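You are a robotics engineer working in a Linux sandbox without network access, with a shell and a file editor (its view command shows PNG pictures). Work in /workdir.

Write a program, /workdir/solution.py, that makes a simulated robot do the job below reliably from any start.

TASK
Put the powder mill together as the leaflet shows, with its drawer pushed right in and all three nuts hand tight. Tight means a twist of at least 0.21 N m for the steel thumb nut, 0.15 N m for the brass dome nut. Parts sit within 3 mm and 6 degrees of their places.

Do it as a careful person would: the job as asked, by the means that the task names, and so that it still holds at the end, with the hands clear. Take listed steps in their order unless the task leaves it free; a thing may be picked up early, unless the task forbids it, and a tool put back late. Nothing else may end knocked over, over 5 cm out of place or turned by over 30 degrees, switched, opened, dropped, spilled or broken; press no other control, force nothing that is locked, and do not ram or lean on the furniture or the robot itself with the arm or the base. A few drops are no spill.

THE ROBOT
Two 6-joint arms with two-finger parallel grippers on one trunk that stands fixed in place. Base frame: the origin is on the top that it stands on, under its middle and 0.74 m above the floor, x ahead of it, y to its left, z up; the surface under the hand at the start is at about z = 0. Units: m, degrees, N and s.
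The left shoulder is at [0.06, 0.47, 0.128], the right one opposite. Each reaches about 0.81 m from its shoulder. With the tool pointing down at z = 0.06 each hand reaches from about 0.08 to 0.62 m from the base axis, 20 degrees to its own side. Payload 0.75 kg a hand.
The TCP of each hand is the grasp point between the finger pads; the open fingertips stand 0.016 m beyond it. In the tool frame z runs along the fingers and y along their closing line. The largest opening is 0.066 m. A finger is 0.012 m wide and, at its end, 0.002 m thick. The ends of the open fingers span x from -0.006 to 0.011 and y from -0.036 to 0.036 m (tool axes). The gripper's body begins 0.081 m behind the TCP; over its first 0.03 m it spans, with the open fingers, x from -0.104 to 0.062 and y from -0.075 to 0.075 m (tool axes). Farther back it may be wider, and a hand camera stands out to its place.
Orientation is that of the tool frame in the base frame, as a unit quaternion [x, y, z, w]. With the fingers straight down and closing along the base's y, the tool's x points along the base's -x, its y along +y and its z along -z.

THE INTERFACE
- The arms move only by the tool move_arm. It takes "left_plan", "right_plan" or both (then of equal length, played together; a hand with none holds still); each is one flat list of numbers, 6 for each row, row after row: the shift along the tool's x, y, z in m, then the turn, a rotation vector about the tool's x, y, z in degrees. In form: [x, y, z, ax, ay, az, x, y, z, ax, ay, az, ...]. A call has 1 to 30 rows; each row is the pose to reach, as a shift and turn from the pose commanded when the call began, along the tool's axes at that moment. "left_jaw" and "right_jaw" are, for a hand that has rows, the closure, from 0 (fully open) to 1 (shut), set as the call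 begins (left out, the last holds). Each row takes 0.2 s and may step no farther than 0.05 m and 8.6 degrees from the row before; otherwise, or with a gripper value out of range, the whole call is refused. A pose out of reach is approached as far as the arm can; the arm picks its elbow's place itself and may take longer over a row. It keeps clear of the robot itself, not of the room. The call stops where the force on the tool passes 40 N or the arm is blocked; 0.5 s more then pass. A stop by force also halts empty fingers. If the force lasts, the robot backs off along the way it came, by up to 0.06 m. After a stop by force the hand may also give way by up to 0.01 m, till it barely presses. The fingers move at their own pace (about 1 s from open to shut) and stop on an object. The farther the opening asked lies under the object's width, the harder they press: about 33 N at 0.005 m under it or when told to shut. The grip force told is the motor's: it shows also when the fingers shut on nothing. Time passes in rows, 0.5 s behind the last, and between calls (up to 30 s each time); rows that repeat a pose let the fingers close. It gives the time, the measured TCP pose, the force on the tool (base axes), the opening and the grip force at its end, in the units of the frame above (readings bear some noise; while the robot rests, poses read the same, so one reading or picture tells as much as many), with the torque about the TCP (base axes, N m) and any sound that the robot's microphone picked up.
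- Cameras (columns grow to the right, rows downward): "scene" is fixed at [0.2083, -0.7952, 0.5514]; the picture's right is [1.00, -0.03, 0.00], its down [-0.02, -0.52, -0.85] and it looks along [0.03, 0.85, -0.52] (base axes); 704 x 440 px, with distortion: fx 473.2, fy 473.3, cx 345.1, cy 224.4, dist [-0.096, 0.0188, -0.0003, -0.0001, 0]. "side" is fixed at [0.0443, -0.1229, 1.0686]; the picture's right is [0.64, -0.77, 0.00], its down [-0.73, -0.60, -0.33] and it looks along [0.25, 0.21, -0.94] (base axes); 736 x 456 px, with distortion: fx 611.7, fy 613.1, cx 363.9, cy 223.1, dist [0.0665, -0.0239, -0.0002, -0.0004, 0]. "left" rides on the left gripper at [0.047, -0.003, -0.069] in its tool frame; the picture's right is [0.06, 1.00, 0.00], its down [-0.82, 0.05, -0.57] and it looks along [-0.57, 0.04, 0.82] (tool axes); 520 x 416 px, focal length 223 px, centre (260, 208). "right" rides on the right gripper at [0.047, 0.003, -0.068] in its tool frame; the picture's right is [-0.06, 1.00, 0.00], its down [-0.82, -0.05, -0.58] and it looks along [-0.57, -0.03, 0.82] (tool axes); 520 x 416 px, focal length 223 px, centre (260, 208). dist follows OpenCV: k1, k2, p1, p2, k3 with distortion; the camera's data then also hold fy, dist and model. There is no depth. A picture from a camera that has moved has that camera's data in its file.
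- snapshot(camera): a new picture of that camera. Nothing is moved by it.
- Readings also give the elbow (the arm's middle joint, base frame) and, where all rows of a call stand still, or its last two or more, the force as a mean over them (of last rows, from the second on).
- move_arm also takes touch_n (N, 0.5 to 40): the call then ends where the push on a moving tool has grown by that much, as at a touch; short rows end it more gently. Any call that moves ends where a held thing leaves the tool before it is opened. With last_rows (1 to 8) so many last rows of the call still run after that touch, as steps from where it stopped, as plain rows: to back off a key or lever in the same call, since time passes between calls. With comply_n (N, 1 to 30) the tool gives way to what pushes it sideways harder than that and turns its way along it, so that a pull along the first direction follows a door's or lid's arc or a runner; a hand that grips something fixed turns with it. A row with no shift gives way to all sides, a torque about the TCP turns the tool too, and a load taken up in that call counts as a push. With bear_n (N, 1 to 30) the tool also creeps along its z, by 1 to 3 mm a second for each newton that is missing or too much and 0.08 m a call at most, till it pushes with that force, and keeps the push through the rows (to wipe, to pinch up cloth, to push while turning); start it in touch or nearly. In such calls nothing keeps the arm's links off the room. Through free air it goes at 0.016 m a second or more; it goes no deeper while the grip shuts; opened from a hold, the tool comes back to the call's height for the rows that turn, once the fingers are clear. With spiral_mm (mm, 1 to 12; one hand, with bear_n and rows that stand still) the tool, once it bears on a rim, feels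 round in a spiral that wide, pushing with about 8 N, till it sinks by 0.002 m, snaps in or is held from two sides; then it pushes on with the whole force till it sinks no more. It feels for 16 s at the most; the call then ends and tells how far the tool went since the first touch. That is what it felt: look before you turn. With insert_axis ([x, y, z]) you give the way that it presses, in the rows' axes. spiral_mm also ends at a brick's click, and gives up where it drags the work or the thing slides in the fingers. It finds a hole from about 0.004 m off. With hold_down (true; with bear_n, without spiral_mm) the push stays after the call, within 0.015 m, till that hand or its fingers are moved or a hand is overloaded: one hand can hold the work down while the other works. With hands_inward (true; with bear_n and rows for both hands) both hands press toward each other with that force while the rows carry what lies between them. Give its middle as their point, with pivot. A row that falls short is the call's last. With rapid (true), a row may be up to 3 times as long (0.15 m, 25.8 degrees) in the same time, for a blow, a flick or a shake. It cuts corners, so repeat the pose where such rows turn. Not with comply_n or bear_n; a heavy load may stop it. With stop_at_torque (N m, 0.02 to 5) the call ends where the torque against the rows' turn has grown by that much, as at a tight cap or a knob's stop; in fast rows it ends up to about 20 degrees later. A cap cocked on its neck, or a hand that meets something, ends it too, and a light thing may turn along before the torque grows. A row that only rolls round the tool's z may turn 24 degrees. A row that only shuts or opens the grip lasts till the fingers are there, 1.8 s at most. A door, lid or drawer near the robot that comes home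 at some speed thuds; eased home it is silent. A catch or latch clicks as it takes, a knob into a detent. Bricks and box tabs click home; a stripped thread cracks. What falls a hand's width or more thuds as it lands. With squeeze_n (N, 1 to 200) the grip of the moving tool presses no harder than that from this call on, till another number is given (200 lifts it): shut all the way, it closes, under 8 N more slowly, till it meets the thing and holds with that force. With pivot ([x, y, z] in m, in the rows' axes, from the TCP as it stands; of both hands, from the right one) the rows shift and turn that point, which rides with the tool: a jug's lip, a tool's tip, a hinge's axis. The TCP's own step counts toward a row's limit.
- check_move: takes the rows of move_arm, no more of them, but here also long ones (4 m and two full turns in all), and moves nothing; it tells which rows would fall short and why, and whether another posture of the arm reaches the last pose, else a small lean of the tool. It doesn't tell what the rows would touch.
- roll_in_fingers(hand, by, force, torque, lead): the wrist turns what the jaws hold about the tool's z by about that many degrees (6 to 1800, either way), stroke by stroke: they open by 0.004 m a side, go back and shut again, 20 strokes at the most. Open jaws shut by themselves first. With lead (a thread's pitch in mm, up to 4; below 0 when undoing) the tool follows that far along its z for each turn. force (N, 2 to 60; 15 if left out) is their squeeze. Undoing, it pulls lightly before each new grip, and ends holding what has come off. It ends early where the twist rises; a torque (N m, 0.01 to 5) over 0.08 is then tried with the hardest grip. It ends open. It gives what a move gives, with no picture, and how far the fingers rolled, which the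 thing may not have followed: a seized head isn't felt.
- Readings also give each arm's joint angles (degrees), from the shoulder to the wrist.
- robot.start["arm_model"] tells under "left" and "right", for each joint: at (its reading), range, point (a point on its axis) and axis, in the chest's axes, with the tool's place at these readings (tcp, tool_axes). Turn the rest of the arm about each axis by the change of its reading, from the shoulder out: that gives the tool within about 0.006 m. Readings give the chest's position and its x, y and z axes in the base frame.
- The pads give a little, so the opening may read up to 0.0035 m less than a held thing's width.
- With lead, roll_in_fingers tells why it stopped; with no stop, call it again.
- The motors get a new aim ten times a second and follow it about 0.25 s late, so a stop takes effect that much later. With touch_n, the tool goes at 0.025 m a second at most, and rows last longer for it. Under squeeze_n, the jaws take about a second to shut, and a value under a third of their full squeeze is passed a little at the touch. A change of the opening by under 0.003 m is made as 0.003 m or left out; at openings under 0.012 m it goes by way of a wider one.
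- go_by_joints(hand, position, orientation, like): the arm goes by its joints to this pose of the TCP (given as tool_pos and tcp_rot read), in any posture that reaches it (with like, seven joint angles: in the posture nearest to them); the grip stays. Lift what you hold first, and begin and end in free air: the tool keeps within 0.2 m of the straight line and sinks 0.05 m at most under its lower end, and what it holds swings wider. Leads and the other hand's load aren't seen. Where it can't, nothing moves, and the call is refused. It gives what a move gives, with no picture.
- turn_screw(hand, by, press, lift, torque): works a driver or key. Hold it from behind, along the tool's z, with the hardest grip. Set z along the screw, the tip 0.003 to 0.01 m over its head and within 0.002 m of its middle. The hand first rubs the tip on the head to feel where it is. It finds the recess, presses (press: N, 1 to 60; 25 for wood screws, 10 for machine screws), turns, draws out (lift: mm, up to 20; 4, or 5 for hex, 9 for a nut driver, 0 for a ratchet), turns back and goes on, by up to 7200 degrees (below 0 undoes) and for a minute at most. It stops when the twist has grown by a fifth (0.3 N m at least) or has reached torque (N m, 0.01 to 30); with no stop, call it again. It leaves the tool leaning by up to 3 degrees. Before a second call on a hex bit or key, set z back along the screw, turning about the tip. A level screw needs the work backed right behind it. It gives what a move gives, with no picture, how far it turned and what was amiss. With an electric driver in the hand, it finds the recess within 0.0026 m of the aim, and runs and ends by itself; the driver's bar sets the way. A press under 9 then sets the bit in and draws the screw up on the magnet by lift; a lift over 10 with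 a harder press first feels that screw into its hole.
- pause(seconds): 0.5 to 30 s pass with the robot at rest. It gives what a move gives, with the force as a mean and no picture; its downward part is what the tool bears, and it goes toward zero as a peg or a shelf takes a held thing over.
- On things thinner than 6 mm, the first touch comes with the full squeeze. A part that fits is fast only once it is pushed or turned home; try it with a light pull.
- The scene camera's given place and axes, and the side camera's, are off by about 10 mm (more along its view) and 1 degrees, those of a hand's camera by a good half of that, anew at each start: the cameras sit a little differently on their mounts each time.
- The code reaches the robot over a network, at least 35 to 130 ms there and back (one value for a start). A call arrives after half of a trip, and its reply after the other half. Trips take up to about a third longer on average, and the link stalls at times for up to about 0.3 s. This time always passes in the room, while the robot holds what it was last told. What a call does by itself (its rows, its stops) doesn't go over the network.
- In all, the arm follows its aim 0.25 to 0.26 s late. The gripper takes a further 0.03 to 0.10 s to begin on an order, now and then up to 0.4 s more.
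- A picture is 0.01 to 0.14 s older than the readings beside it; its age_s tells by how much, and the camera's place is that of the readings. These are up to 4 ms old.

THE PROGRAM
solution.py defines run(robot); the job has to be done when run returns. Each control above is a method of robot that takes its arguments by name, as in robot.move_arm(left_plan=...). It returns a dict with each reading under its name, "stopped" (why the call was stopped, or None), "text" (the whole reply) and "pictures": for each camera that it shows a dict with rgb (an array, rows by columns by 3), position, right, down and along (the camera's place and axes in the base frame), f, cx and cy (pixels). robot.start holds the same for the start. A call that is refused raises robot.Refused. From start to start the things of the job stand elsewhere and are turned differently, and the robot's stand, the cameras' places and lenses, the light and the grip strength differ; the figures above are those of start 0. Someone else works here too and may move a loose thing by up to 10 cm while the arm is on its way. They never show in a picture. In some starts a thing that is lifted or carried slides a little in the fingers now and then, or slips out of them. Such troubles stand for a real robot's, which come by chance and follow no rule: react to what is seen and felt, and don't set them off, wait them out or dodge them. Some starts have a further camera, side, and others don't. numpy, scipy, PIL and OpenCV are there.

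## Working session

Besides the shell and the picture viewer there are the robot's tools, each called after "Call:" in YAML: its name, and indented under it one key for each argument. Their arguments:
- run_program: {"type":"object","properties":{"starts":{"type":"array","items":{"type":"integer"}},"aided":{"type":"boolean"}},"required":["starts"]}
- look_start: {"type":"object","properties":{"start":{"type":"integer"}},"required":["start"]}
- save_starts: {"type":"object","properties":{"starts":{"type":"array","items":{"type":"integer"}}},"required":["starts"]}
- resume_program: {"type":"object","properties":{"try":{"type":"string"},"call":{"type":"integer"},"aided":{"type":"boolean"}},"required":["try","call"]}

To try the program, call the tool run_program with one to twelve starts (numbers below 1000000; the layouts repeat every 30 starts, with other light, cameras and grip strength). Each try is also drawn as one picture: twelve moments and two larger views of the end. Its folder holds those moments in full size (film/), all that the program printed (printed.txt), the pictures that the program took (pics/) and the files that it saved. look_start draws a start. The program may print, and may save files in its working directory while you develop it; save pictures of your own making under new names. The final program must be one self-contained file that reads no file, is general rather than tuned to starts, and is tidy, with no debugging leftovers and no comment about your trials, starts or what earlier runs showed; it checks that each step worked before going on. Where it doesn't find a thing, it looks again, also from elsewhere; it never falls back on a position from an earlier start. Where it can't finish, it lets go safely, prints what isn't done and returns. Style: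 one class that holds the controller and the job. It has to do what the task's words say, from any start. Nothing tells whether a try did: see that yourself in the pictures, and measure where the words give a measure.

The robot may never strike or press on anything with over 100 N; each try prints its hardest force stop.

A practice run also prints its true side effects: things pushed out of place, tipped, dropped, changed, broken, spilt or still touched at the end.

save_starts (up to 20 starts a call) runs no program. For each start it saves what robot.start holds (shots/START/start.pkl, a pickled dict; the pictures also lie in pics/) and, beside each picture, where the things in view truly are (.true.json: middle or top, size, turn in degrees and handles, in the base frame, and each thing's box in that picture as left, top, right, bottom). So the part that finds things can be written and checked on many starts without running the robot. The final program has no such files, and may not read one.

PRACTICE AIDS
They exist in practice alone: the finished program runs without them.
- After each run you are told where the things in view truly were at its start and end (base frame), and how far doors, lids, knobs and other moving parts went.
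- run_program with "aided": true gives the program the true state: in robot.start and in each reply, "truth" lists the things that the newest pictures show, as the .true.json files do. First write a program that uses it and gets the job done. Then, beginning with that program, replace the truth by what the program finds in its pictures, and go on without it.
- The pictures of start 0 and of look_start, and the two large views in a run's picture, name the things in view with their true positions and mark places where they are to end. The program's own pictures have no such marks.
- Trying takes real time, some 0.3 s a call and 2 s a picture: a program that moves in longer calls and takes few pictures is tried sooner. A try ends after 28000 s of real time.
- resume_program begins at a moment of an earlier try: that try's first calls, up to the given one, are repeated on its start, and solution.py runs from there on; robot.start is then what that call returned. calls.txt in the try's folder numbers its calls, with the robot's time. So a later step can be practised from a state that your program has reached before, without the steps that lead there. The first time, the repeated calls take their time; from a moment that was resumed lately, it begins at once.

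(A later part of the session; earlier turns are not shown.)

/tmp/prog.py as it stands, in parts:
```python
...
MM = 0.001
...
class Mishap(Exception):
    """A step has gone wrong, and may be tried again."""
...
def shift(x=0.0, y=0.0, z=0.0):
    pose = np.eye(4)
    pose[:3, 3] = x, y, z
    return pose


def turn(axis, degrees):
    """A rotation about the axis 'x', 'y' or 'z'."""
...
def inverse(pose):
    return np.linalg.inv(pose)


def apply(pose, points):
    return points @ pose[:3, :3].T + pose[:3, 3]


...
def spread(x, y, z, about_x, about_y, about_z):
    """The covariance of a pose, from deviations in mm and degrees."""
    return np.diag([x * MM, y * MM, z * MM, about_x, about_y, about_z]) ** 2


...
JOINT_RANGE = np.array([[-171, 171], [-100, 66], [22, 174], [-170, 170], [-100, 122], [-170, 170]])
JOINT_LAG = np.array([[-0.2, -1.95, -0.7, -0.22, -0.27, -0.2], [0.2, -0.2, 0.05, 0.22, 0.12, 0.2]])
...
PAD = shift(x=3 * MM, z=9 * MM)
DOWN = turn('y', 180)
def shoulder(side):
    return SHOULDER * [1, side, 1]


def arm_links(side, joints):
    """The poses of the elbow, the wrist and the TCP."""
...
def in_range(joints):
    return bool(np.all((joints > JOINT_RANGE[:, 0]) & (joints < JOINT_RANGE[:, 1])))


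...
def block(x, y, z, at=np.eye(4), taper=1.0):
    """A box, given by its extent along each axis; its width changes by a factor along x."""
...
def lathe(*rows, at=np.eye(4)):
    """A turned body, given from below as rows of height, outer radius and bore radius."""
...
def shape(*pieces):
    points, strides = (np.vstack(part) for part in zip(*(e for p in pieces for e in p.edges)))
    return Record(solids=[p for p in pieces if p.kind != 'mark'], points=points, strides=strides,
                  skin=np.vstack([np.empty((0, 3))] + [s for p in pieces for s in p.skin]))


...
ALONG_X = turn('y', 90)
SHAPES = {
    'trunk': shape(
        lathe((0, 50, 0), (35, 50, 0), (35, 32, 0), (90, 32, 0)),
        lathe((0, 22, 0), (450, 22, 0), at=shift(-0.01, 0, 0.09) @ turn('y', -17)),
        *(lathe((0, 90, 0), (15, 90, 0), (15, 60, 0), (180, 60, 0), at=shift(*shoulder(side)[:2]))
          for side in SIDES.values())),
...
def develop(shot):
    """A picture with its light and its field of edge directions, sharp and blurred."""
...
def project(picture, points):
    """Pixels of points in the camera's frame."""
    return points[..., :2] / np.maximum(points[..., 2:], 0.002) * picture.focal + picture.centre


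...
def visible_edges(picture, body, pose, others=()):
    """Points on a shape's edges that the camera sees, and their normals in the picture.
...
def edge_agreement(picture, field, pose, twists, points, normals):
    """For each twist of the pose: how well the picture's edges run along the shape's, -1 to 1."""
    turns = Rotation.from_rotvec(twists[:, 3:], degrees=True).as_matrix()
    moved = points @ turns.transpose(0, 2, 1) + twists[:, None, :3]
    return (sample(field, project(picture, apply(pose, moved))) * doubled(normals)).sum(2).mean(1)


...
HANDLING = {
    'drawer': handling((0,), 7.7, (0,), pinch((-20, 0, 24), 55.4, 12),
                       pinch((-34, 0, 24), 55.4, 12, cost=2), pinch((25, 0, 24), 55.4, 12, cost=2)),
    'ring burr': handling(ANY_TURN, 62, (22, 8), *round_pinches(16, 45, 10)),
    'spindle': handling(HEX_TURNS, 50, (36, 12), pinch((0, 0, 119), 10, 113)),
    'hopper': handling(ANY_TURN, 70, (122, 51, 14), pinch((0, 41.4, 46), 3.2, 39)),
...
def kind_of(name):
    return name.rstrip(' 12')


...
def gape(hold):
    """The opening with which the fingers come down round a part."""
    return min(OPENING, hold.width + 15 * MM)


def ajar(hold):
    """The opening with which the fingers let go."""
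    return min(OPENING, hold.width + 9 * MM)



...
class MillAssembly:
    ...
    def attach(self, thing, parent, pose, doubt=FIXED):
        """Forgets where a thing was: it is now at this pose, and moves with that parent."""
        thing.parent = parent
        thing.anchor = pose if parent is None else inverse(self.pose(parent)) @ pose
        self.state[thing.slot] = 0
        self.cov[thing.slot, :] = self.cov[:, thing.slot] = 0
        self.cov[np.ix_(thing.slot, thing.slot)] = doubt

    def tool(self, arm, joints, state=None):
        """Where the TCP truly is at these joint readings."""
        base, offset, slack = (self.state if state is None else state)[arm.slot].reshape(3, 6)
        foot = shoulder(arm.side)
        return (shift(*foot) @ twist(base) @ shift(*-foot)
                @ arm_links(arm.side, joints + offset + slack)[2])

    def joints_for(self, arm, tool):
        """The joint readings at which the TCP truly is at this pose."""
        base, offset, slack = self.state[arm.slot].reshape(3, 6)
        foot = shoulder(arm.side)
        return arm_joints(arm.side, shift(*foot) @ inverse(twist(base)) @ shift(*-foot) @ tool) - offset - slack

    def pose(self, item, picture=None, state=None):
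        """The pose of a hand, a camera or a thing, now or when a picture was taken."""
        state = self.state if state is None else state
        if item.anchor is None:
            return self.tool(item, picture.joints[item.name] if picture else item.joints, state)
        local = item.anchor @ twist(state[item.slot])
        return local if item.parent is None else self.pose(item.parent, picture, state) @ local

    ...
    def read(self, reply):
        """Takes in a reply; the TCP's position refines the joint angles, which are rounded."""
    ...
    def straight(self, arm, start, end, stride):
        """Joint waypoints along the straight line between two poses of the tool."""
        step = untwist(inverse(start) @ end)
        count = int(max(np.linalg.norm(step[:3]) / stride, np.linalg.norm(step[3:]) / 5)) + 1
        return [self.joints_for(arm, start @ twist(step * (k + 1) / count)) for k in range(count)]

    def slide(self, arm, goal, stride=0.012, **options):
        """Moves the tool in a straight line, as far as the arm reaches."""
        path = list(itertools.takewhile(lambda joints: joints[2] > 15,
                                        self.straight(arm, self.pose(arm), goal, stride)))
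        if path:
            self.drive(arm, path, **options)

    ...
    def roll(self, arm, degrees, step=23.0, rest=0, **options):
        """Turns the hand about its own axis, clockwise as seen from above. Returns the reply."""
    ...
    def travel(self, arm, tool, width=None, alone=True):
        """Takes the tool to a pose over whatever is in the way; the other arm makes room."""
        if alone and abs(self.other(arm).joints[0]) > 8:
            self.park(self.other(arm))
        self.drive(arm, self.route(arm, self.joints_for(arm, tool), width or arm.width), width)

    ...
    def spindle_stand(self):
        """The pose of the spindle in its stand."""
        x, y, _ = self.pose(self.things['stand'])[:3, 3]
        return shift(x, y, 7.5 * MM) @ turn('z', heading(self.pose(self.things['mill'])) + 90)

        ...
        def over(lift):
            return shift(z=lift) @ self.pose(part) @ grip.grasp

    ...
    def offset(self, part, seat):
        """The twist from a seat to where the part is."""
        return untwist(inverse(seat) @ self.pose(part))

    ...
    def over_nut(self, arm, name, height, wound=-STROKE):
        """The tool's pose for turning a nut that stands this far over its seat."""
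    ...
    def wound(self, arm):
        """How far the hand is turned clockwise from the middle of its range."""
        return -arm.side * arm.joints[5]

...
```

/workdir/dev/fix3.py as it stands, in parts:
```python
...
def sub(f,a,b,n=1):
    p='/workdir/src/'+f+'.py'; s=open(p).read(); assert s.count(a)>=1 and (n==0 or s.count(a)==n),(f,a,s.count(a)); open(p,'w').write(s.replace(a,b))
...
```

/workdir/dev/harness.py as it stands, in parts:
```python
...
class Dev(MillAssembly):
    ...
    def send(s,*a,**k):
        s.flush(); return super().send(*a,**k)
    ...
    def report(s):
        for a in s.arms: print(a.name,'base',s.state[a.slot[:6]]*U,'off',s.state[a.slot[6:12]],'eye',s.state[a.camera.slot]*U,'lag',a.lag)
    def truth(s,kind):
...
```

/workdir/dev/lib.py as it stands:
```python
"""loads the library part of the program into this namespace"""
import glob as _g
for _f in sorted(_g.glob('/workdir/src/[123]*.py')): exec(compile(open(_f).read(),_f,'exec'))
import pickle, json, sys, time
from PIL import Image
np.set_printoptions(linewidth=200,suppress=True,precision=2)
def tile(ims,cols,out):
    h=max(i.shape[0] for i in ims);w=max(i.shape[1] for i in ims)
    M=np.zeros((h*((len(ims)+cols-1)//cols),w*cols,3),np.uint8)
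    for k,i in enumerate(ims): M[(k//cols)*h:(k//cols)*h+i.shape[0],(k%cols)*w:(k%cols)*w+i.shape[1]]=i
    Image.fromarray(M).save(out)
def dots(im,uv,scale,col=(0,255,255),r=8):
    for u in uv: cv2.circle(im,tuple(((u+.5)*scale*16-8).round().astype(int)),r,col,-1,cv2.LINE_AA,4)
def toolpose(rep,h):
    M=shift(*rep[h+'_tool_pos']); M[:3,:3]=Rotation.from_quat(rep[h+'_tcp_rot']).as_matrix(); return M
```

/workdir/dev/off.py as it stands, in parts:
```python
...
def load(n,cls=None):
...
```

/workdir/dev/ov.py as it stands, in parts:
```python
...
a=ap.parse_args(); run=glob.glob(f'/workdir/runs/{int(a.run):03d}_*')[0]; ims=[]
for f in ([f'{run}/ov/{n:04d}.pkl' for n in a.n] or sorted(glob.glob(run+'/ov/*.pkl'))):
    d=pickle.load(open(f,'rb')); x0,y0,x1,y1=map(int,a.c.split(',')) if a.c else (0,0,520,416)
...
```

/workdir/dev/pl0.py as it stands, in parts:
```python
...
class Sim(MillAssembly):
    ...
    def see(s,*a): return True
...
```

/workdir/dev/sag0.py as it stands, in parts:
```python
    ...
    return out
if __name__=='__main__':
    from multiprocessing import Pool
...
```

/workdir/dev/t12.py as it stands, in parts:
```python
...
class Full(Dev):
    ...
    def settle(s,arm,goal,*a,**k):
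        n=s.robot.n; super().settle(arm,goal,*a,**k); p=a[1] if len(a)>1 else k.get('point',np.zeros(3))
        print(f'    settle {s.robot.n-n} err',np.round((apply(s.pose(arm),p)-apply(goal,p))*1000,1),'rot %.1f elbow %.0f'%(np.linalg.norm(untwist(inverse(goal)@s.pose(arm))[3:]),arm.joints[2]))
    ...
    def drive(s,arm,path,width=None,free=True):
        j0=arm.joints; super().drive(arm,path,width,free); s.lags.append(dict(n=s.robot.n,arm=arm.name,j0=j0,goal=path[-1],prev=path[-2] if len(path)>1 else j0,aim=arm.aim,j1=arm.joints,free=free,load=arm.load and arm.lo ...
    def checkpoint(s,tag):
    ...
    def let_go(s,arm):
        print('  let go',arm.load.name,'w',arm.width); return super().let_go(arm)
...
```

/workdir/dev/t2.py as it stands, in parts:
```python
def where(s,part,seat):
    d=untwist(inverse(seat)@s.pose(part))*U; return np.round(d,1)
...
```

```bash
cd /workdir/runs; for s in 31 34 35 37 38 39 40 42 58; do echo "#### $s"; awk '/===== tighten/{f=1; printf "\n  %s: ",$4 $5 $6} /===== (put|turn)/{f=0} f&&/torque grew/{printf "[T "; g=1} f&&/force on the tool/&&/move_arm/{printf "[F "; g=1} f&&/twist/{ if(g) printf "%s(%d) ",substr($2,2),$6*10000; else printf "%s ",substr($2,2)} f&&/DRAWN/{printf "=%s] ",$2; g=0}' 028_start$s/log.txt; echo; done | cut -c1-420
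```

```text
#### 31

  thumbnut1: .09 .04 .05 .06 .06 .07 [T .30(261) .35(263) .10(259) .12(254) =0.26] [T .37(261) .49(263) =0.37] 
  thumbnut2: .03 .05 .03 .10 .09 .08 [T .34(261) .31(265) .30(266) .10(263) =0.26] [T .44(265) .38(266) =0.35] 
  domenut#: 0.01 .08 0.02 0.03 .06 .04 [T .07(239) .07(239) =0.05] [T .20(234) .11(230) .18(221) =0.17] [T .28(234) .41(236) =0.33] [T .01(234) .30(236) =0.14] [T .02(236) .34(239) .18(239) =0.25] [T .03(234) .29(236) .18(234) =0.22] 
#### 34

  thumbnut1: .10 .02 .01 .05 .11 .04 [T .02(231) =0.00] [F [F [T .20(260) .28(262) .40(265) .40(267) =0.35] [T .43(262) .41(267) =0.37] 
  thumbnut2: .05 .05 .09 .06 .04 .06 [T .30(260) .38(262) .32(265) .13(262) =0.29] [T .31(269) .24(269) .18(267) .23(262) .39(262) .39(265) =0.33] 
  domenut#: [F .06(235) .06(235) .03(235) .03(235) =0.01] 0.01 .05 .02 .03 .03 [T .00(237) .03(235) .06(235) .03(235) .05(235) .09(235) .21(237) .17(237) .06(235) .04(235) .03(235) .02(235) =0.16] 0.01 [T .06(235) .08(235) .25(237) .25(237) .21(237) .24(235) .26(235) =0.23] [T .27(235) .36(235) =0.29] 
#### 35

  thumbnut1: .05 .05 .05 .04 .03 .07 [T .36(264) .39(267) =0.33] [T .16(264) .28(261) .33(264) .41(264) =0.32] 
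  thumbnut2: .08 .04 .07 .12 .09 .06 [T .35(261) .42(261) .37(264) .39(267) =0.33] [T .30(261) .38(264) .36(267) .11(264) =0.30] 
  domenut#: .01 .01 .05 .04 .01 .04 .05 [T .12(235) .01(235) .06(235) .05(235) .05(235) .07(235) .12(235) .14(235) .07(235) .04(231) .02(231) .06(231) =0.09] [T .16(235) .21(235) .25(235) .23(235) .21(235) .24(235) .26(235) .31(235) =0.25] [T .09(235) .32(235) .35(235) =0.30] 
#### 37

  thumbnut1: .09 .02 .07 .06 .02 .07 [T .24(262) .07(254) .19(251) =0.16] [T .35(267) .29(269) .22(269) .22(269) .10(267) .29(265) .40(265) .30(269) .27(269) =0.31] [T .29(262) .36(262) .48(265) =0.36] 
  thumbnut2: .04 .05 .08 .03 .02 .05 [T .22(265) .30(265) .34(265) .30(269) .23(269) .19(269) .15(269) .17(265) .37(262) .41(265) =0.34] [T .30(265) .32(267) .40(269) .24(265) =0.32] 
  domenut#: [T .01(228) .09(228) .12(223) =0.05] .04 .09 .06 .09 .06 .07 [T .05(235) .14(230) .03(223) =0.04] [T .25(237) .28(237) .25(237) .31(237) .31(239) =0.25] [T .02(242) .13(239) .23(237) .31(237) .35(237) =0.26] 
#### 38

  thumbnut1: .04 .07 .08 .03 .09 0.01 [T .33(260) .45(264) =0.33] [T .33(270) .26(270) .21(267) .19(264) .34(264) .49(264) =0.36] 
  thumbnut2: .05 .03 .02 .04 .06 [F [F .04(267) [T .37(264) .46(264) =0.38] [T .29(264) .40(264) .43(264) =0.38] 
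  domenut#: .04 .05 .06 .04 .10 [T .05(239) .10(236) .07(236) =0.03] .00 .04 [T .09(236) .13(236) .09(236) .08(236) .08(236) .09(236) .18(236) .11(236) .06(236) =0.12] [T .08(236) .34(236) .41(236) =0.34] [T .05(236) .17(236) .25(236) .23(236) .27(236) .31(236) =0.25] 
#### 39

  thumbnut1: .01 .02 .05 .05 .06 .06 [T .27(262) .18(258) .16(250) =0.18] [T .33(264) .21(264) .23(260) =0.23] [T .38(266) .29(268) .22(268) .17(268) .18(264) .39(262) .43(264) =0.36] [T .38(264) .41(266) =0.35] 
  thumbnut2: .07 .03 .10 .09 .09 .11 [T .37(266) .32(268) .26(268) .18(268) .10(264) .30(262) .34(264) .28(266) .35(268) =0.27] [T .39(264) .39(268) .08(264) =0.30] 
  domenut#: .06 .04 .03 .03 .04 .05 [T .13(236) .03(236) .08(236) .06(236) .01(236) .09(236) .17(236) .19(236) .06(236) .05(236) .05(236) .05(236) =0.14] [T .04(240) .12(240) =0.04] [T .28(236) .31(236) =0.25] [T .06(238) .27(238) .15(240) .14(236) =0.17] [T .05(236) .28(236) .39(236) =0.29] [T .02(236) .32(236) .19(240) .09(238) .32(236) .25(240) =0.28] 
#### 40

  thumbnut1: .03 .04 .05 .05 .08 .03 [T .39(262) .41(264) =0.36] [T .39(264) .33(269) .25(269) .14(267) .11(262) .32(261) .50(262) =0.40] 
  thumbnut2: .06 .06 .05 .08 .04 .04 [T .34(267) .30(269) .23(269) .17(266) .14(262) .38(262) .47(262) =0.37] [T .29(262) .42(262) .43(264) =0.37] 
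  domenut#: .04 .04 .01 .02 .03 [T .10(237) .10(235) .09(234) .06(234) .10(234) .08(235) .17(237) .10(237) .07(235) .05(235) .06(235) .08(235) =0.10] [T .05(234) .05(234) .08(234) .04(234) .06(234) .11(234) .16(235) .13(235) .10(234) .05(234) .09(234) .07(234) =0.11] [T .10(237) .05(237) .06(235) .08(235) .05(235) .05(235) .11(237) .13(237) .03(237) .07(235) .10(235) .06(235) =0.09] [T .11(235) .15(235) =0.10] [T .03
#### 42

  thumbnut1: .04 .01 .06 .03 .05 .09 [T .36(267) .27(270) .16(265) .19(262) .31(262) .45(262) =0.35] [T .44(265) .37(267) =0.36] 
  thumbnut2: .09 .03 .04 .08 .06 .10 [T .34(262) .37(262) .39(262) .37(267) .11(265) =0.31] [T .27(270) .19(267) .12(262) .35(262) .49(262) =0.34] 
  domenut#: .02 .02 .06 .02 [T .12(235) .10(235) .09(235) .05(235) .07(235) .10(235) .11(235) .12(235) =0.10] [T .14(235) .03(235) .07(235) =0.08] .01 [T .05(235) .05(235) 0.01(235) .08(235) .07(235) =0.05] [T .07(235) .03(235) .04(235) .07(235) .06(235) .14(235) .14(235) .06(235) .03(235) .07(235) .11(235) .08(235) =0.12] [T .08(238) .16(238) .16(238) =0.14] [T .28(235) .34(235) =0.29] [T .03(238) .35(240) .23(240) 
#### 58

  thumbnut1: .02 .05 .06 .09 .06 .05 [T .21(264) .20(261) .25(261) .31(261) .42(261) .35(264) =0.33] [T .37(267) .31(267) .24(270) .15(267) .13(264) .40(261) .43(264) =0.36] 
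  thumbnut2: .03 .02 .10 .06 .03 0.01 [T .28(261) .39(261) .44(264) =0.39] [T .37(261) .44(264) =0.38] 
  domenut#: .04 .07 .02 0.01 .04 .03 .02 [T .30(234) .37(234) =0.30] [T .22(240) .20(237) .28(234) .26(234) .37(234) =0.30] 
```

```bash
cd /workdir/runs; for p in drawer "ring burr" spindle hopper "bridge bar" "thumb nut" collar crank "dome nut"; do echo -n "$p: "; cat 028_start*/log.txt | grep -B1 "CONFIRM $p" | grep "fit $p" | sed 's/.*a=\[\([^]]*\)\].*/\1/' | awk '{printf "%s ",$1}'; echo; done; echo; for p in drawer "ring burr" spindle hopper "bridge bar" "thumb nut" collar crank "dome nut"; do echo -n "take $p: "; cat 028_start*/log.txt | awk -v p="$p" '$0~"^ take "p{f=1;printf "| "} /taken|!!/{f=0} f&&$0~"fit "p{s=$0; sub(/.*a=\[/,"",s); sub(/[] ].*/,"",s); printf "%s ",s}'; echo; done; grep -h '^!!' 028_start*/log.txt | grep -v calls | cut -c1-110 | sed 's/#[0-9]* //' | sort | uniq -c
```

```text
drawer: 0.3 0.5 0.38 0.45 0.43 0.37 0.38 0.66 0.44 0.57 0.34 0.61 
ring burr: 0.84 0.88 0.87 0.89 0.82 0.88 0.86 0.88 0.86 0.86 0.88 0.85 
spindle: 0.58 0.61 0.64 0.6 0.54 0.5 0.57 0.5 0.57 
hopper: 0.9 0.89 0.92 0.91 0.89 0.91 0.9 0.93 0.89 
bridge bar: 0.76 0.71 0.8 0.81 0.71 0.75 0.71 0.72 0.71 
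thumb nut: 0.85 0.63 0.69 0.68 0.7 0.84 0.57 0.6 0.61 0.69 0.59 0.55 0.86 0.72 0.68 0.67 0.94 0.79 0.72 0.7 0.78 0.78 0.6 0.67 0.71 0.68 0.55 0.53 0.91 0.7 0.65 0.66 0.68 0.72 0.71 0.61 
collar: 0.78 0.78 0.79 0.77 0.83 0.81 0.78 0.78 0.77 
crank: 0.69 0.59 0.59 0.75 0.59 0.66 0.56 0.58 0.69 
dome nut: 0.6 0.49 0.65 0.59 0.66 0.56 0.93 0.65 0.89 0.68 0.83 0.6 0.75 0.52 0.68 0.57 0.89 0.6 

take drawer: | 0.8 0.79 | 0.8 0.82 | 0.87 0.84 | 0.84 0.83 | 0.86 0.83 | 0.84 0.83 | 0.17 | 0.88 0.88 | 0.84 0.85 | 0.8 0.74 | 0.82 0.81 | 0.85 0.81 | 0.84 0.85 | 0.74 0.69 | 0.85 0.83 | 0.82 0.83 | 0.84 0.83 | 0.73 0.68 | 0.86 0.82 | 0.83 0.82 | 0.85 0.84 | 0.7 0.66 | 0.07 | 0.72 0.67 | 0.82 0.82 | 0.8 0.75 | 0.71 0.66 
take ring burr: | 0.86 0.81 | 0.83 0.77 | 0.7 0.63 | 0.85 0.8 | 0.83 0.79 | 0.72 0.67 | 0.73 0.7 | 0.78 0.74 | 0.85 0.81 | 0.8 0.69 | 0.81 0.76 | 0.92 0.82 | 0.68 0.69 | 0.84 0.77 | 0.89 0.83 | 0.77 0.72 | 0.83 0.73 
take spindle: | 0.57 0.51 | 0.23 | 0.44 | 0.23 | 0.24 | 0.24 | 0.58 0.58 | 0.54 0.55 | 0.52 0.52 | 0.51 0.38 | 0.51 0.53 | 0.59 0.63 | 0.55 0.55 | 0.55 0.54 | 0.58 0.6 | 0.26 | 0.25 | 0.3 | 0.4 | 0.7 0.67 | 0.5 0.55 
take hopper: | 0.83 0.82 | 0.81 0.83 | 0.91 0.9 | 0.81 0.79 | 0.82 0.78 | 0.81 0.87 | 0.86 0.87 | 0.81 0.76 | 0.84 0.83 | 0.81 0.79 
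take bridge bar: | 0.7 0.74 | 0.71 0.75 | 0.84 0.8 | 0.77 0.75 | 0.55 0.58 | 0.76 0.82 | 0.67 0.74 | 0.64 0.71 | 0.58 0.58 | 0.7 0.69 
take thumb nut: | 0.7 0.58 | 0.71 0.7 | 0.71 0.66 | 0.55 0.51 | 0.79 0.67 | 0.6 0.47 | 0.52 0.46 | 0.7 0.63 | 0.67 0.52 | 0.96 0.94 | 0.73 0.71 | 0.63 0.56 | 0.69 0.51 | 0.65 0.49 | 0.68 0.57 | 0.62 0.58 | 0.67 0.58 | 0.58 0.45 | 0.65 0.59 | 0.96 0.94 | 0.62 0.57 | 0.48 0.35 | 0.73 0.72 | 0.56 0.55 | 0.58 0.56 
take collar: | 0.89 0.85 | 0.81 0.79 | 0.87 0.79 | 0.8 0.77 | 0.83 0.67 | 0.9 0.78 | 0.83 0.76 | 0.95 0.92 | 0.82 0.76 | 0.85 0.75 | 0.81 0.82 | 0.84 0.75 
take crank: | 0.75 0.69 | 0.77 0.75 | 0.6 0.58 | 0.66 0.6 | 0.77 0.73 | 0.67 0.66 | 0.72 0.69 | 0.76 0.74 | 0.58 0.56 | 0.6 0.57 | 0.73 0.69 
take dome nut: | 0.61 0.57 | 0.74 0.75 | 0.8 0.8 | 0.81 0.79 | 0.91 0.91 | 0.82 0.73 | 0.76 0.7 | 0.7 0.67 | 0.93 0.93 
      1 !! put in the ring burr: the ring burr slipped out of the fingers
     10 !! put in the spindle: the spindle is not where it was
      2 !! put in the spindle: the spindle slipped out of the fingers
      1 !! put in the thumb nut 1: the thumb nut 1 slipped out of the fingers
      1 !! put in the thumb nut 2: the thumb nut 2 is not where it was
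      2 !! start the drawer: the drawer is not where it was
      1 !! start the drawer: the thumb nut 1 is not where it was
      1 !! tighten the thumb nut 1: the left arm fell short: stopped in row 21 (left hand): the force on the tool
      1 !! tighten the thumb nut 2: the right arm fell short: stopped in row 21 (right hand): the force on the to
      1 !! turn the crank to its place: the right arm fell short: stopped in row 4 (right hand): the force on the
      1 !! turn the crank to its place: the right arm fell short: stopped in row 9 (right hand): the force on the
```

```bash
cd /workdir/dev; cat ovs.py; for s in 30 34 38 42; do grep -B1 "CONFIRM drawer" ../runs/028_start$s/log.txt | cut -c1-150; done
```

```text
"""ovs.py run n n n... : overlays, plain beside marked"""
import sys,pickle,numpy as np,cv2
from lib import tile,dots
run=sys.argv[1]; ims=[]; sc=float(sys.argv[2])
for n in sys.argv[3:]:
    d=pickle.load(open(f'/workdir/runs/{run}/ov/{int(n):04d}.pkl','rb')); im=cv2.resize(d['rgb'],None,fx=sc,fy=sc,interpolation=cv2.INTER_CUBIC)
    dots(im,d['edges'],sc,r=int(9)); cv2.putText(im,n,(5,20),0,.7,(255,255,0),2); ims.append(im)
tile(ims,max(1,int(1600/520/sc)),'/workdir/tmp/a.png')
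  #94 fit drawer True a=[0.3  0.31] d=[ 0.5  0.4 -0.6 -0.2  0.1 -4.7]
  CONFIRM drawer true [-8.8 -1.4  8. ] y0 t0 est [-8.   0.   7.7] y-5 t0.0
  #123 fit drawer True a=[0.38 0.41] d=[ 0.3  0.1 -0.2 -0.1 -0.  -1.2]
  CONFIRM drawer true [-9.7  1.7  8. ] y-1 t0 est [-8.   0.   7.7] y-1 t0.0
  #134 fit drawer True a=[0.38 0.31] d=[ 0.3 -0.1 -0.   0.1  0.1  0.8]
  CONFIRM drawer true [-10.6  -0.9   8. ] y0 t0 est [-8.  -0.   7.7] y1 t0.0
  #150 fit drawer True a=[0.34 0.28] d=[ 0.6  0.3 -0.2 -0.1  0.1 -0.7]
  CONFIRM drawer true [-7.8  0.9  8. ] y-0 t0 est [-8.   0.   7.7] y-1 t0.0
```

```bash
cd /workdir/dev; cat > ov2.py <<'E'
"""ov2.py scale run:n ... : plain beside marked"""
import sys,pickle,numpy as np,cv2
from lib import tile,dots
ims=[]; sc=float(sys.argv[1])
for a in sys.argv[2:]:
    run,n=a.split(':'); d=pickle.load(open(f'/workdir/runs/{run}/ov/{int(n):04d}.pkl','rb')); im=cv2.resize(d['rgb'],None,fx=sc,fy=sc,interpolation=cv2.INTER_CUBIC); ims.append(im.copy())
    dots(im,d['edges'],sc,r=int(9)); cv2.putText(im,a,(5,20),0,.7,(255,255,0),2); ims.append(im)
tile(ims,2,'/workdir/tmp/a.png')
E
python ov2.py 1.5 028_start30:94 028_start42:150
```

```text
(no output)
```

View /workdir/tmp/a.png

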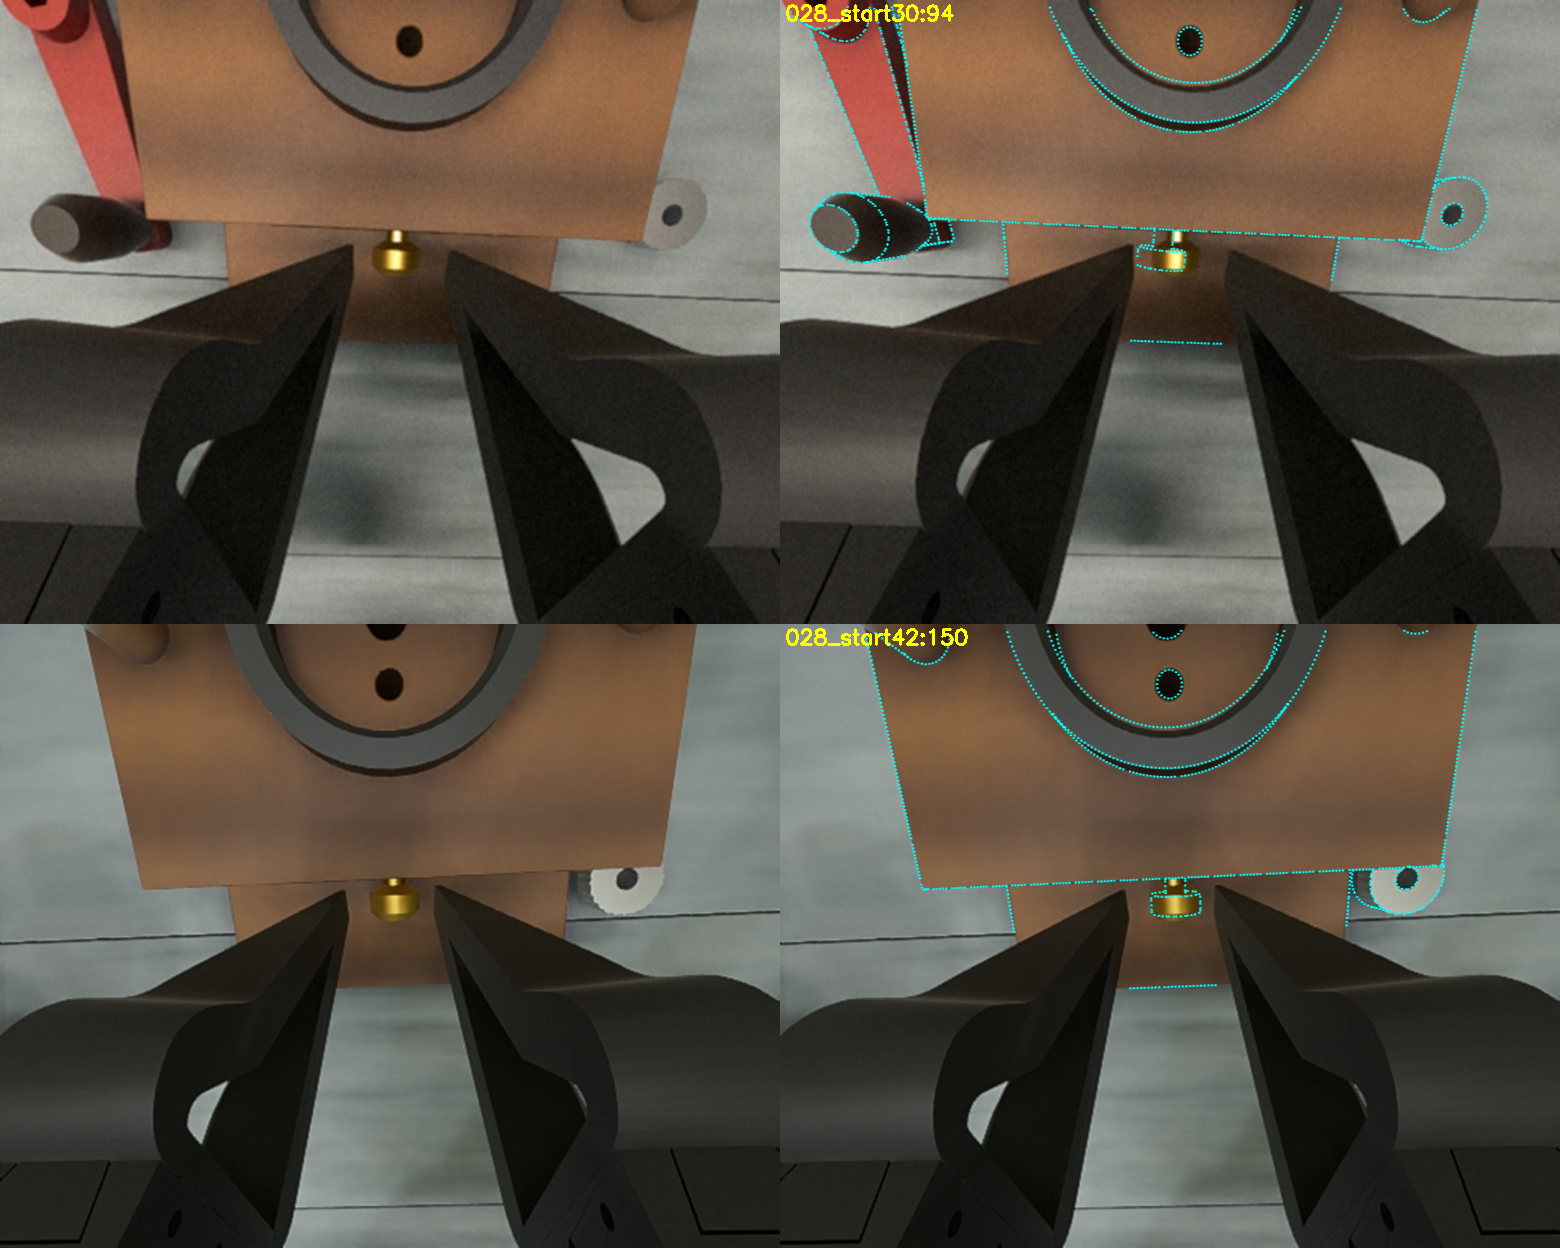

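```bash
cd /workdir/dev; cat > kn0.py <<'E'
from off import *
import glob,re
from scipy.optimize import minimize
P=[];C=[]
for f in sorted(glob.glob('../runs/028_start*/log.txt')):
    t=open(f).read().split('===== push the drawer in')[1].split('=====')[0]
    ns=[int(n) for n in re.findall(r'#(\d+) fit drawer True',t)]
    for n in ns:
        d=pickle.load(open(f[:-7]+f'ov/{n:04d}.pkl','rb'))
        p=develop(dict(rgb=d['rgb'],f=d['focal'],cx=260,cy=208)); p.free=np.unpackbits(d['free'])[:416*520].reshape(416,520)
        (C if n==ns[-1] else P).append((p,d['poses']['drawer'][1],d['poses']['mill'][1]))
def knob(x): return shape(lathe((x[0],x[1],0),(x[2],x[3],0),(x[4],x[3],0),(x[5],x[6],0),(x[5],x[7],0),(-43.6,x[7],0),at=shift(z=x[8]*MM)@ALONG_X))
def score(x,L):
    sh=knob(x); out=[]
    for p,M,mill in L:
        pts,nor=visible_edges(p,sh,M,[(SHAPES['mill'],mill),(BOX,M)])
        if len(pts)>8: out.append(edge_agreement(p,p.field,M,G,pts,nor).max())
    return np.array(out)
BOX=shape(block((-43.6,43.6),(-27.7,27.7),(0,33)))
G=np.array([[a*MM,b*MM,0,0,0,0] for a in (-.4,0,.4) for b in (-.4,0,.4)])
x=np.array([-60.6,6,-58.5,8.5,-54.5,-51,4,3,18.8])
if __name__=='__main__':
  L=P[::2]+C[1:]
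  best=score(x,L).mean(); print(best)
  for st in (.8,.4):
    for k in range(9):
        for s in (st,-st):
            while True:
                y=x.copy(); y[k]+=s; v=score(y,L).mean()
                if v>best: x,best=y,v
                else: break
    print(x,best,flush=True)
  print(score(x,C))
  ims=[]
  for p,M,mill in (P[1],P[7],P[13],C[2],C[5],C[10]):
    pts=visible_edges(p,knob(x),M,[(SHAPES['mill'],mill),(BOX,M)])[0]; px=project(p,apply(M,pts)); c=(px.mean(0)-32).astype(int)
    im=cv2.resize(p.rgb[c[1]:c[1]+64,c[0]:c[0]+64],None,fx=4,fy=4,interpolation=cv2.INTER_CUBIC); ims.append(im.copy()); dots(im,px-c,4,r=9); ims.append(im)
  tile(ims,6,'/workdir/tmp/a.png')
E
time python kn0.py
```

```text
0.21218589439921126
[-59.    6.  -60.1   8.5 -52.9 -50.2   4.    3.8  19.6] 0.5004907580408069
[-60.2   6.  -60.1   8.5 -52.9 -50.2   4.    3.8  19.6] 0.555188626839001
[0.35 0.59 0.54 0.66 0.6  0.61 0.57 0.54 0.6  0.4  0.46 0.49]
real	0m3.112s
user	0m3.271s
sys	0m0.211s
```

View /workdir/tmp/a.png

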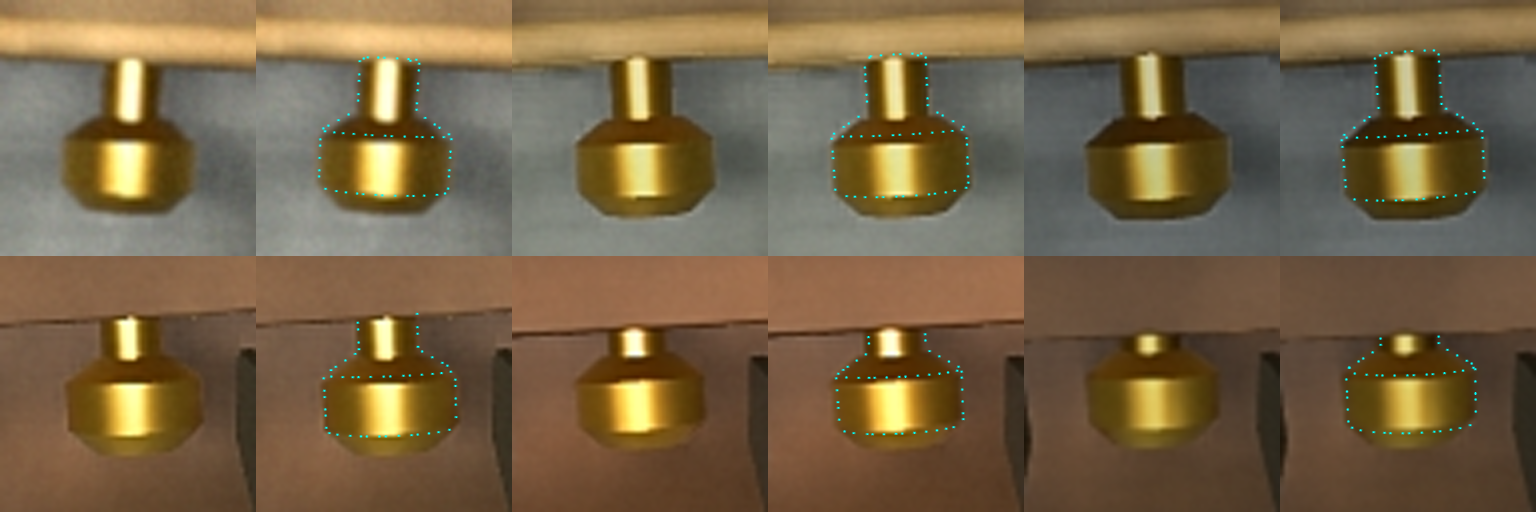

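```bash
cd /workdir/dev; cp -r ../src ../tmp/src_028; cat > kn1.py <<'E'
from kn0 import *
for x0 in (-62,-62.6,-63.2,-63.8):
  for z in (18.8,19.6):
    x=np.array([x0,5.6,-60.1,8.6,-53.2,-50.3,3.9,3.8,z]); print(x0,z,score(x,P[::2]).mean().round(2),score(x,C))
E
python kn1.py
```

```text
-62 18.8 0.54 [0.29 0.53 0.48 0.58 0.52 0.59 0.5  0.44 0.57 0.35 0.43 0.42]
-62 19.6 0.52 [0.31 0.56 0.47 0.57 0.53 0.54 0.5  0.37 0.54 0.26 0.39 0.33]
-62.6 18.8 0.57 [0.3  0.55 0.52 0.59 0.53 0.56 0.51 0.5  0.57 0.43 0.46 0.48]
-62.6 19.6 0.55 [0.31 0.56 0.5  0.57 0.52 0.53 0.55 0.46 0.53 0.33 0.45 0.41]
-63.2 18.8 0.56 [0.28 0.51 0.51 0.54 0.53 0.52 0.51 0.55 0.54 0.46 0.42 0.51]
-63.2 19.6 0.54 [0.31 0.54 0.46 0.55 0.48 0.51 0.48 0.52 0.5  0.42 0.39 0.49]
-63.8 18.8 0.52 [0.28 0.46 0.43 0.52 0.5  0.48 0.45 0.56 0.48 0.48 0.37 0.52]
-63.8 19.6 0.5 [0.3  0.47 0.4  0.51 0.45 0.44 0.47 0.55 0.46 0.47 0.35 0.52]
```

```bash
cd /workdir/dev; cat > fix8.py <<'E'
from fix3 import sub
sub('10_head','''JOINT_LAG = np.array([[-0.2, -1.95, -0.7, -0.22, -0.27, -0.2], [0.2, -0.2, 0.05, 0.22, 0.12, 0.2]])
LAG_CHANGE = np.array([[0.2, 0.9, 0.4, 0.25, 0.3, 0.2], [0.2, 0.35, 0.35, 0.25, 0.3, 0.2]])
''','''JOINT_LAG = np.array([[-0.2, -0.15, -0.44, -0.11, -0.26, -0.16], [0.22, 0.42, 0.31, 0.1, 0.21, 0.26]])
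LAG_PER_REACH = np.array([[0, -5.16, -1.16, 0, 0, 0], [0, -1.39, -0.46, 0, 0, 0]])
EASY_BEND = 34
''')
sub('10_head','[22, 174]','[24, 174]')
sub('10_head','''def in_range(joints):
    return bool(np.all((joints > JOINT_RANGE[:, 0]) & (joints < JOINT_RANGE[:, 1])))
''','''def in_range(joints, beyond=0):
    return bool(np.all((joints > JOINT_RANGE[:, 0] - beyond) & (joints < JOINT_RANGE[:, 1] + beyond)))


def joint_lag(side, joints):
    """How far the aims lead the joints, as these turn back and forth against friction and weight."""
    wrist = arm_links(side, joints)[1]
    return JOINT_LAG + LAG_PER_REACH * np.linalg.norm(wrist[:2, 3] - shoulder(side)[:2])
''')
sub('20_shapes','''        lathe((-60.6, 8.7, 0), (-54, 8.7, 0), (-54, 3.5, 0), (-43.6, 3.5, 0),
              at=shift(z=18.8 * MM) @ ALONG_X)),''','''        lathe((-62.7, 5.6, 0), (-60.1, 8.6, 0), (-53.2, 8.6, 0), (-50.3, 3.8, 0), (-43.6, 3.8, 0),
              at=shift(z=19 * MM) @ ALONG_X)),''')
sub('40_state','lag=JOINT_LAG, watcher=None','trim=np.zeros((2, 6)), watcher=None')
sub('50_motion',"raise Mishap(f'the {self.let_go(arm).name} slipped out of the fingers')","self.lose_load(arm)")
sub('50_motion','In free air, that lag is learnt from where the arm comes to rest.','In free air, that lag is trimmed by where the arm comes to rest.')
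sub('50_motion','np.where(way < 0, *arm.lag)','np.where(way < 0, *joint_lag(arm.side, goal) + arm.trim)')
sub('50_motion','arm.lag = np.clip(arm.lag + 0.45 * short, JOINT_LAG - LAG_CHANGE, JOINT_LAG + LAG_CHANGE)','arm.trim = np.clip(arm.trim + 0.25 * short, -0.3, 0.3)')
sub('50_motion','lambda joints: joints[2] > 15,','lambda joints: in_range(joints, 1),')
sub('50_motion','''    def creep(self''','''    def within_reach(self, arm, tool):
        """A pose of the tool, leant about its pads toward the shoulder if the elbow is too straight."""
        x, y, _ = tool[:3, 3] - shoulder(arm.side)
        pivot = shift(*apply(tool, PAD[:3, 3])) @ turn('z', np.degrees(np.arctan2(y, x)))
        for lean in np.arange(0, 25, 0.5):
            leant = pivot @ turn('y', -lean) @ inverse(pivot) @ tool
            if self.joints_for(arm, leant)[2] > EASY_BEND:
                break
        return leant

    def rise(self, arm, height):
        """Raises an empty hand."""
        self.slide(arm, self.within_reach(arm, shift(z=height) @ self.pose(arm)))

    def creep(self''')
sub('50_motion','''    def set_jaws(self, arm, width):
        """Opens or shuts the fingers, with the joints relaxed so that they don't creep on."""
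        self.send(arm, [arm.joints + arm.lag.mean(0)], width)
''','''    def relaxed(self, arm):
        """The aim that keeps the joints where they are, with no pull either way."""
        return arm.joints + np.mean(joint_lag(arm.side, arm.joints) + arm.trim, axis=0)

    def set_jaws(self, arm, width):
        self.send(arm, [self.relaxed(arm)], width)
''')
sub('50_motion','aim = arm.joints + arm.lag.mean(0)','aim = self.relaxed(arm)')
sub('60_plan','[2] > 26:','[2] > EASY_BEND:')
sub('70_handle','def see(self, arm, part, moved, least=0.45):','def see(self, arm, part, moved, least):')
sub('70_handle','''        self.travel(arm, over(above + 0.022), gape(hold))
        for lift, doubt in ((above, spread(3, 3, 0, 0, 0, yaws)), (0, spread(0.6, 0.6, 0, 0, 0, yaws / 5))):
            if not self.see(arm, part, doubt):
''','''        self.travel(arm, self.within_reach(arm, over(above + 0.022)), gape(hold))
        for lift, error, least in ((above, 3, 0.38), (0, 0.6, 0.28)):
            if not self.see(arm, part, spread(error, error, 0, 0, 0, error * yaws), least):
''')
sub('70_handle','yaws = 3 * (len(HANDLING[part.kind].turns) < 3)','yaws = len(HANDLING[part.kind].turns) < 3')
sub('70_handle','1.5, 1.5, yaws / 2))','1.5, 1.5, 1.5 * yaws))')
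sub('70_handle','''    def release(self, arm, rise=0.035):
        self.let_go(arm)
        self.set_jaws(arm, ajar(arm.hold))
        self.slide(arm, shift(z=rise) @ self.pose(arm))
''','''    def lose_load(self, arm):
        """Notes where to look first for a load that has slipped: on its seat, if it was over that."""
        part = self.let_go(arm)
        seat = self.seat(part.name) @ shift(z=HANDLING[part.kind].thread)
        off = self.offset(part, seat)
        if np.linalg.norm(off[:2]) < 0.01:
            self.attach(part, self.things['mill'], seat @ turn('z', off[5]))
        elif part.kind == 'spindle':
            self.attach(part, None, self.spindle_stand())
        raise Mishap(f'the {part.name} slipped out of the fingers')

    def release(self, arm):
        self.let_go(arm)
        self.set_jaws(arm, ajar(arm.hold))
        self.rise(arm, 0.035)
''')
sub('80_job','''            self.slide(arm, shift(z=0.015) @ self.pose(arm) @ turn('z', 15 * np.sign(arm.side * arm.joints[5])))
''','''            self.rise(arm, 0.015)
            self.roll(arm, -15 * np.sign(self.wound(arm)))
''')
sub('80_job','''        x, y, _ = centre - shoulder(arm.side)
        for lean in np.arange(0, 12, 0.5):
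            joints = self.joints_for(arm, shift(*centre) @ turn('z', np.degrees(np.arctan2(y, x)))
                                     @ turn('y', -lean) @ DOWN @ shift(z=-PAD[2, 3]))
            if joints[2] > 27:
                break
''','''        joints = self.joints_for(arm, self.within_reach(arm, shift(*centre) @ DOWN @ shift(z=-PAD[2, 3])))
''')
sub('80_job','''        hold = HANDLING[kind_of(name)].pinches[0]
        self.roll(arm, wound - self.wound(arm))
''','''        """Winds the open hand back over a nut, and shuts the fingers on it."""
        hold = HANDLING[kind_of(name)].pinches[0]
        aside = (self.over_nut(arm, name, height, self.wound(arm)) - self.pose(arm))[:3, 3]
        if np.linalg.norm([*aside[:2], max(0, aside[2])]) > 3 * MM:
            self.settle(arm, shift(*aside[:2], max(0, aside[2])) @ self.pose(arm), 1.5 * MM)
        if self.roll(arm, wound - self.wound(arm), stop_at_torque=0.3)['stopped']:
            raise Mishap(f'the fingers catch beside the {name}')
''')
sub('80_job','''        self.travel(arm, shift(z=0.025) @ self.over_nut(arm, name, height), ajar(HANDLING[kind_of(name)].pinches[0]))
''','''        above = self.within_reach(arm, shift(z=0.025) @ self.over_nut(arm, name, height))
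        self.travel(arm, above, ajar(HANDLING[kind_of(name)].pinches[0]))
''')
sub('80_job','self.slide(arm, shift(z=0.03) @ self.pose(arm))','self.rise(arm, 0.03)')
sub('80_job','self.slide(arm, shift(z=0.025) @ self.pose(arm))','self.rise(arm, 0.025)')
sub('80_job','''                self.slide(arm, self.pose(arm) @ shift(z=-0.05))''','''                self.slide(arm, self.within_reach(arm, self.pose(arm) @ shift(z=-0.04)))''')
sub('36_parts','pads=10 * MM','pads=11.5 * MM')
E
python fix8.py; sed -i "s/'lag',a.lag/'trim',a.trim/" harness.py; sed -i "s/lag=arm.lag/lag=arm.trim/" t12.py; cat pl0.py; cat plf.py
```

```text
"""offline check of the planning on true layouts"""
from off import *
import copy
class Sim(MillAssembly):
    def take(s,part,grip):
        s.log.append(f'{part.name[:2]}{part.name[-1] if "thumb" in part.name else ""}:{grip.arm.name[0]}{grip.cost:.1f}+{grip.take:.1f}+{grip.put:.1f}')
        s.attach(part,None,s.pose(part)@turn('z',grip.turn),FIXED); s.chk(grip.arm,shift(z=.045)@s.pose(part)@grip.grasp,gape(grip.hold))
        a=grip.arm; a.joints=s.joints_for(a,s.pose(part)@grip.grasp); s.attach(part,a,s.pose(part),FIXED); a.load=part; a.hold=grip.hold; a.width=grip.hold.width
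    def chk(s,arm,tool,width=None):
        try: s.travel(arm,tool,width)
        except Mishap as m: s.log.append('!ROUTE'); arm.joints=s.joints_for(arm,tool)
    def drive(s,arm,path,width=None,free=True):
        arm.joints=arm.aim=path[-1]; arm.width=arm.width if width is None else width
    def set_jaws(s,arm,w): arm.width=w
    def bring(s,arm,seat,entries):
        s.chk(arm,s.carry(arm,shift(z=entries[0]+.012)@seat())); arm.watcher=None
        if arm.load.kind=='spindle':
            s.post_watcher(arm); w=arm.watcher
            s.log.append(f'W{np.round(w.joints)} {abs(s.pose(w)[:3,2]@s.pose(arm)[:3,1]):.2f}' if w else '!NOWATCH')
    def press(s,arm,seat,*a,**k): arm.joints=s.joints_for(arm,s.carry(arm,seat)); return 0
    def point_crank(s): s.reach_nut('dome nut',0)
    def check_load(s,*a): pass
    def see(s,*a): return True
    def look(s,*a): pass
    def move_on_bench(s,part,r): s.log.append(f'[RELAY {r.cost:.1f} {r.spot[0,3]:.2f},{r.spot[1,3]:.2f}'); super().move_on_bench(part,r); s.log.append(']')
    def tighten(s,name):
        arm=min(s.arms,key=lambda arm: np.linalg.norm(s.seat(name)[:3,3]-shoulder(arm.side))); T=s.over_nut(arm,name,.007)
        s.chk(arm,shift(z=.022)@T,.036); s.log.append(f'T{arm.name[0]}{180-tilt(T):.0f}')
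        if name=='dome nut':
            s.block_crank(s.other(arm)); o=s.other(arm); s.log.append('' if in_range(o.joints) else f'!STOP{o.joints}')
            s.slide(o,s.pose(o)@shift(z=-.1)); s.log.append('' if in_range(o.joints) else f'!BACK{o.joints}'); s.slide(arm,shift(z=.03)@T)
base,_=load(120,Sim)
for n in (list(map(int,sys.argv[2:])) or range(int(sys.argv[1]),30,2)):
    s=copy.deepcopy(base); s.state[:]=0; s.log=[]; t0=time.time(); M=truemill(n)
    s.add_thing('mill','mill',M,FIXED); s.add_thing('stand','stand',M@shift(.04,.275),FIXED); s.add_thing('spindle','spindle',M@shift(.04,.275,.0075)@turn('z',90),FIXED)
    s.add_thing('leaflet 2','leaflet',M@shift(.238,.71),FIXED); s.add_thing('leaflet 1','leaflet',M@shift(.283,.02),FIXED); k=0
    for t in LAY[n]:
        if t['name']=='mill leaflet': s.add_thing('leaflet 1','leaflet',shift(*t['centre'][:2])@turn('z',t['yaw']+90),FIXED)
        elif t['name'] in NAMES:
            name=NAMES[t['name']]
            if name=='thumb nut': k+=1; name+=f' {k}'
            if name!='spindle': s.add_thing(name,kind_of(name),truepose(t),FIXED)
        elif 'leaflet' not in t['name']:
            P=apply(shift(*t['centre'][:2])@turn('z',t['yaw']),block((-t['size'][0]*500,t['size'][0]*500),(-t['size'][1]*500,t['size'][1]*500),(0,1)).skin[0]); s.clutter[cells(P)]=.05
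    for title,step in s.steps()[2:]:
        try: step()
        except Exception as m: s.log.append(f'!!{title}: {m!r}'); break
    print(n,*s.log,f'{time.time()-t0:.0f}s',flush=True)
import sys,re
for l in sys.stdin:
    o=[];inr=False
    for w in l.split():
        m=re.match(r'(\w+):([lr])([\d.]+)\+([\d.inf]+)\+([\d.inf]+)',w)
        if w.startswith('[RELAY'): inr=True; o.append('['); continue
        if inr and not m and w[0]!='!' and w!=']': continue
        if m and not inr and sum(map(float,m.groups()[2:]))<7: continue
        if m and inr: w=w.rsplit('+',1)[0]
        if w==']': inr=False
        if w[0]=='T' and w[-1]=='0': continue
        o.append(w)
    print(*o)
```

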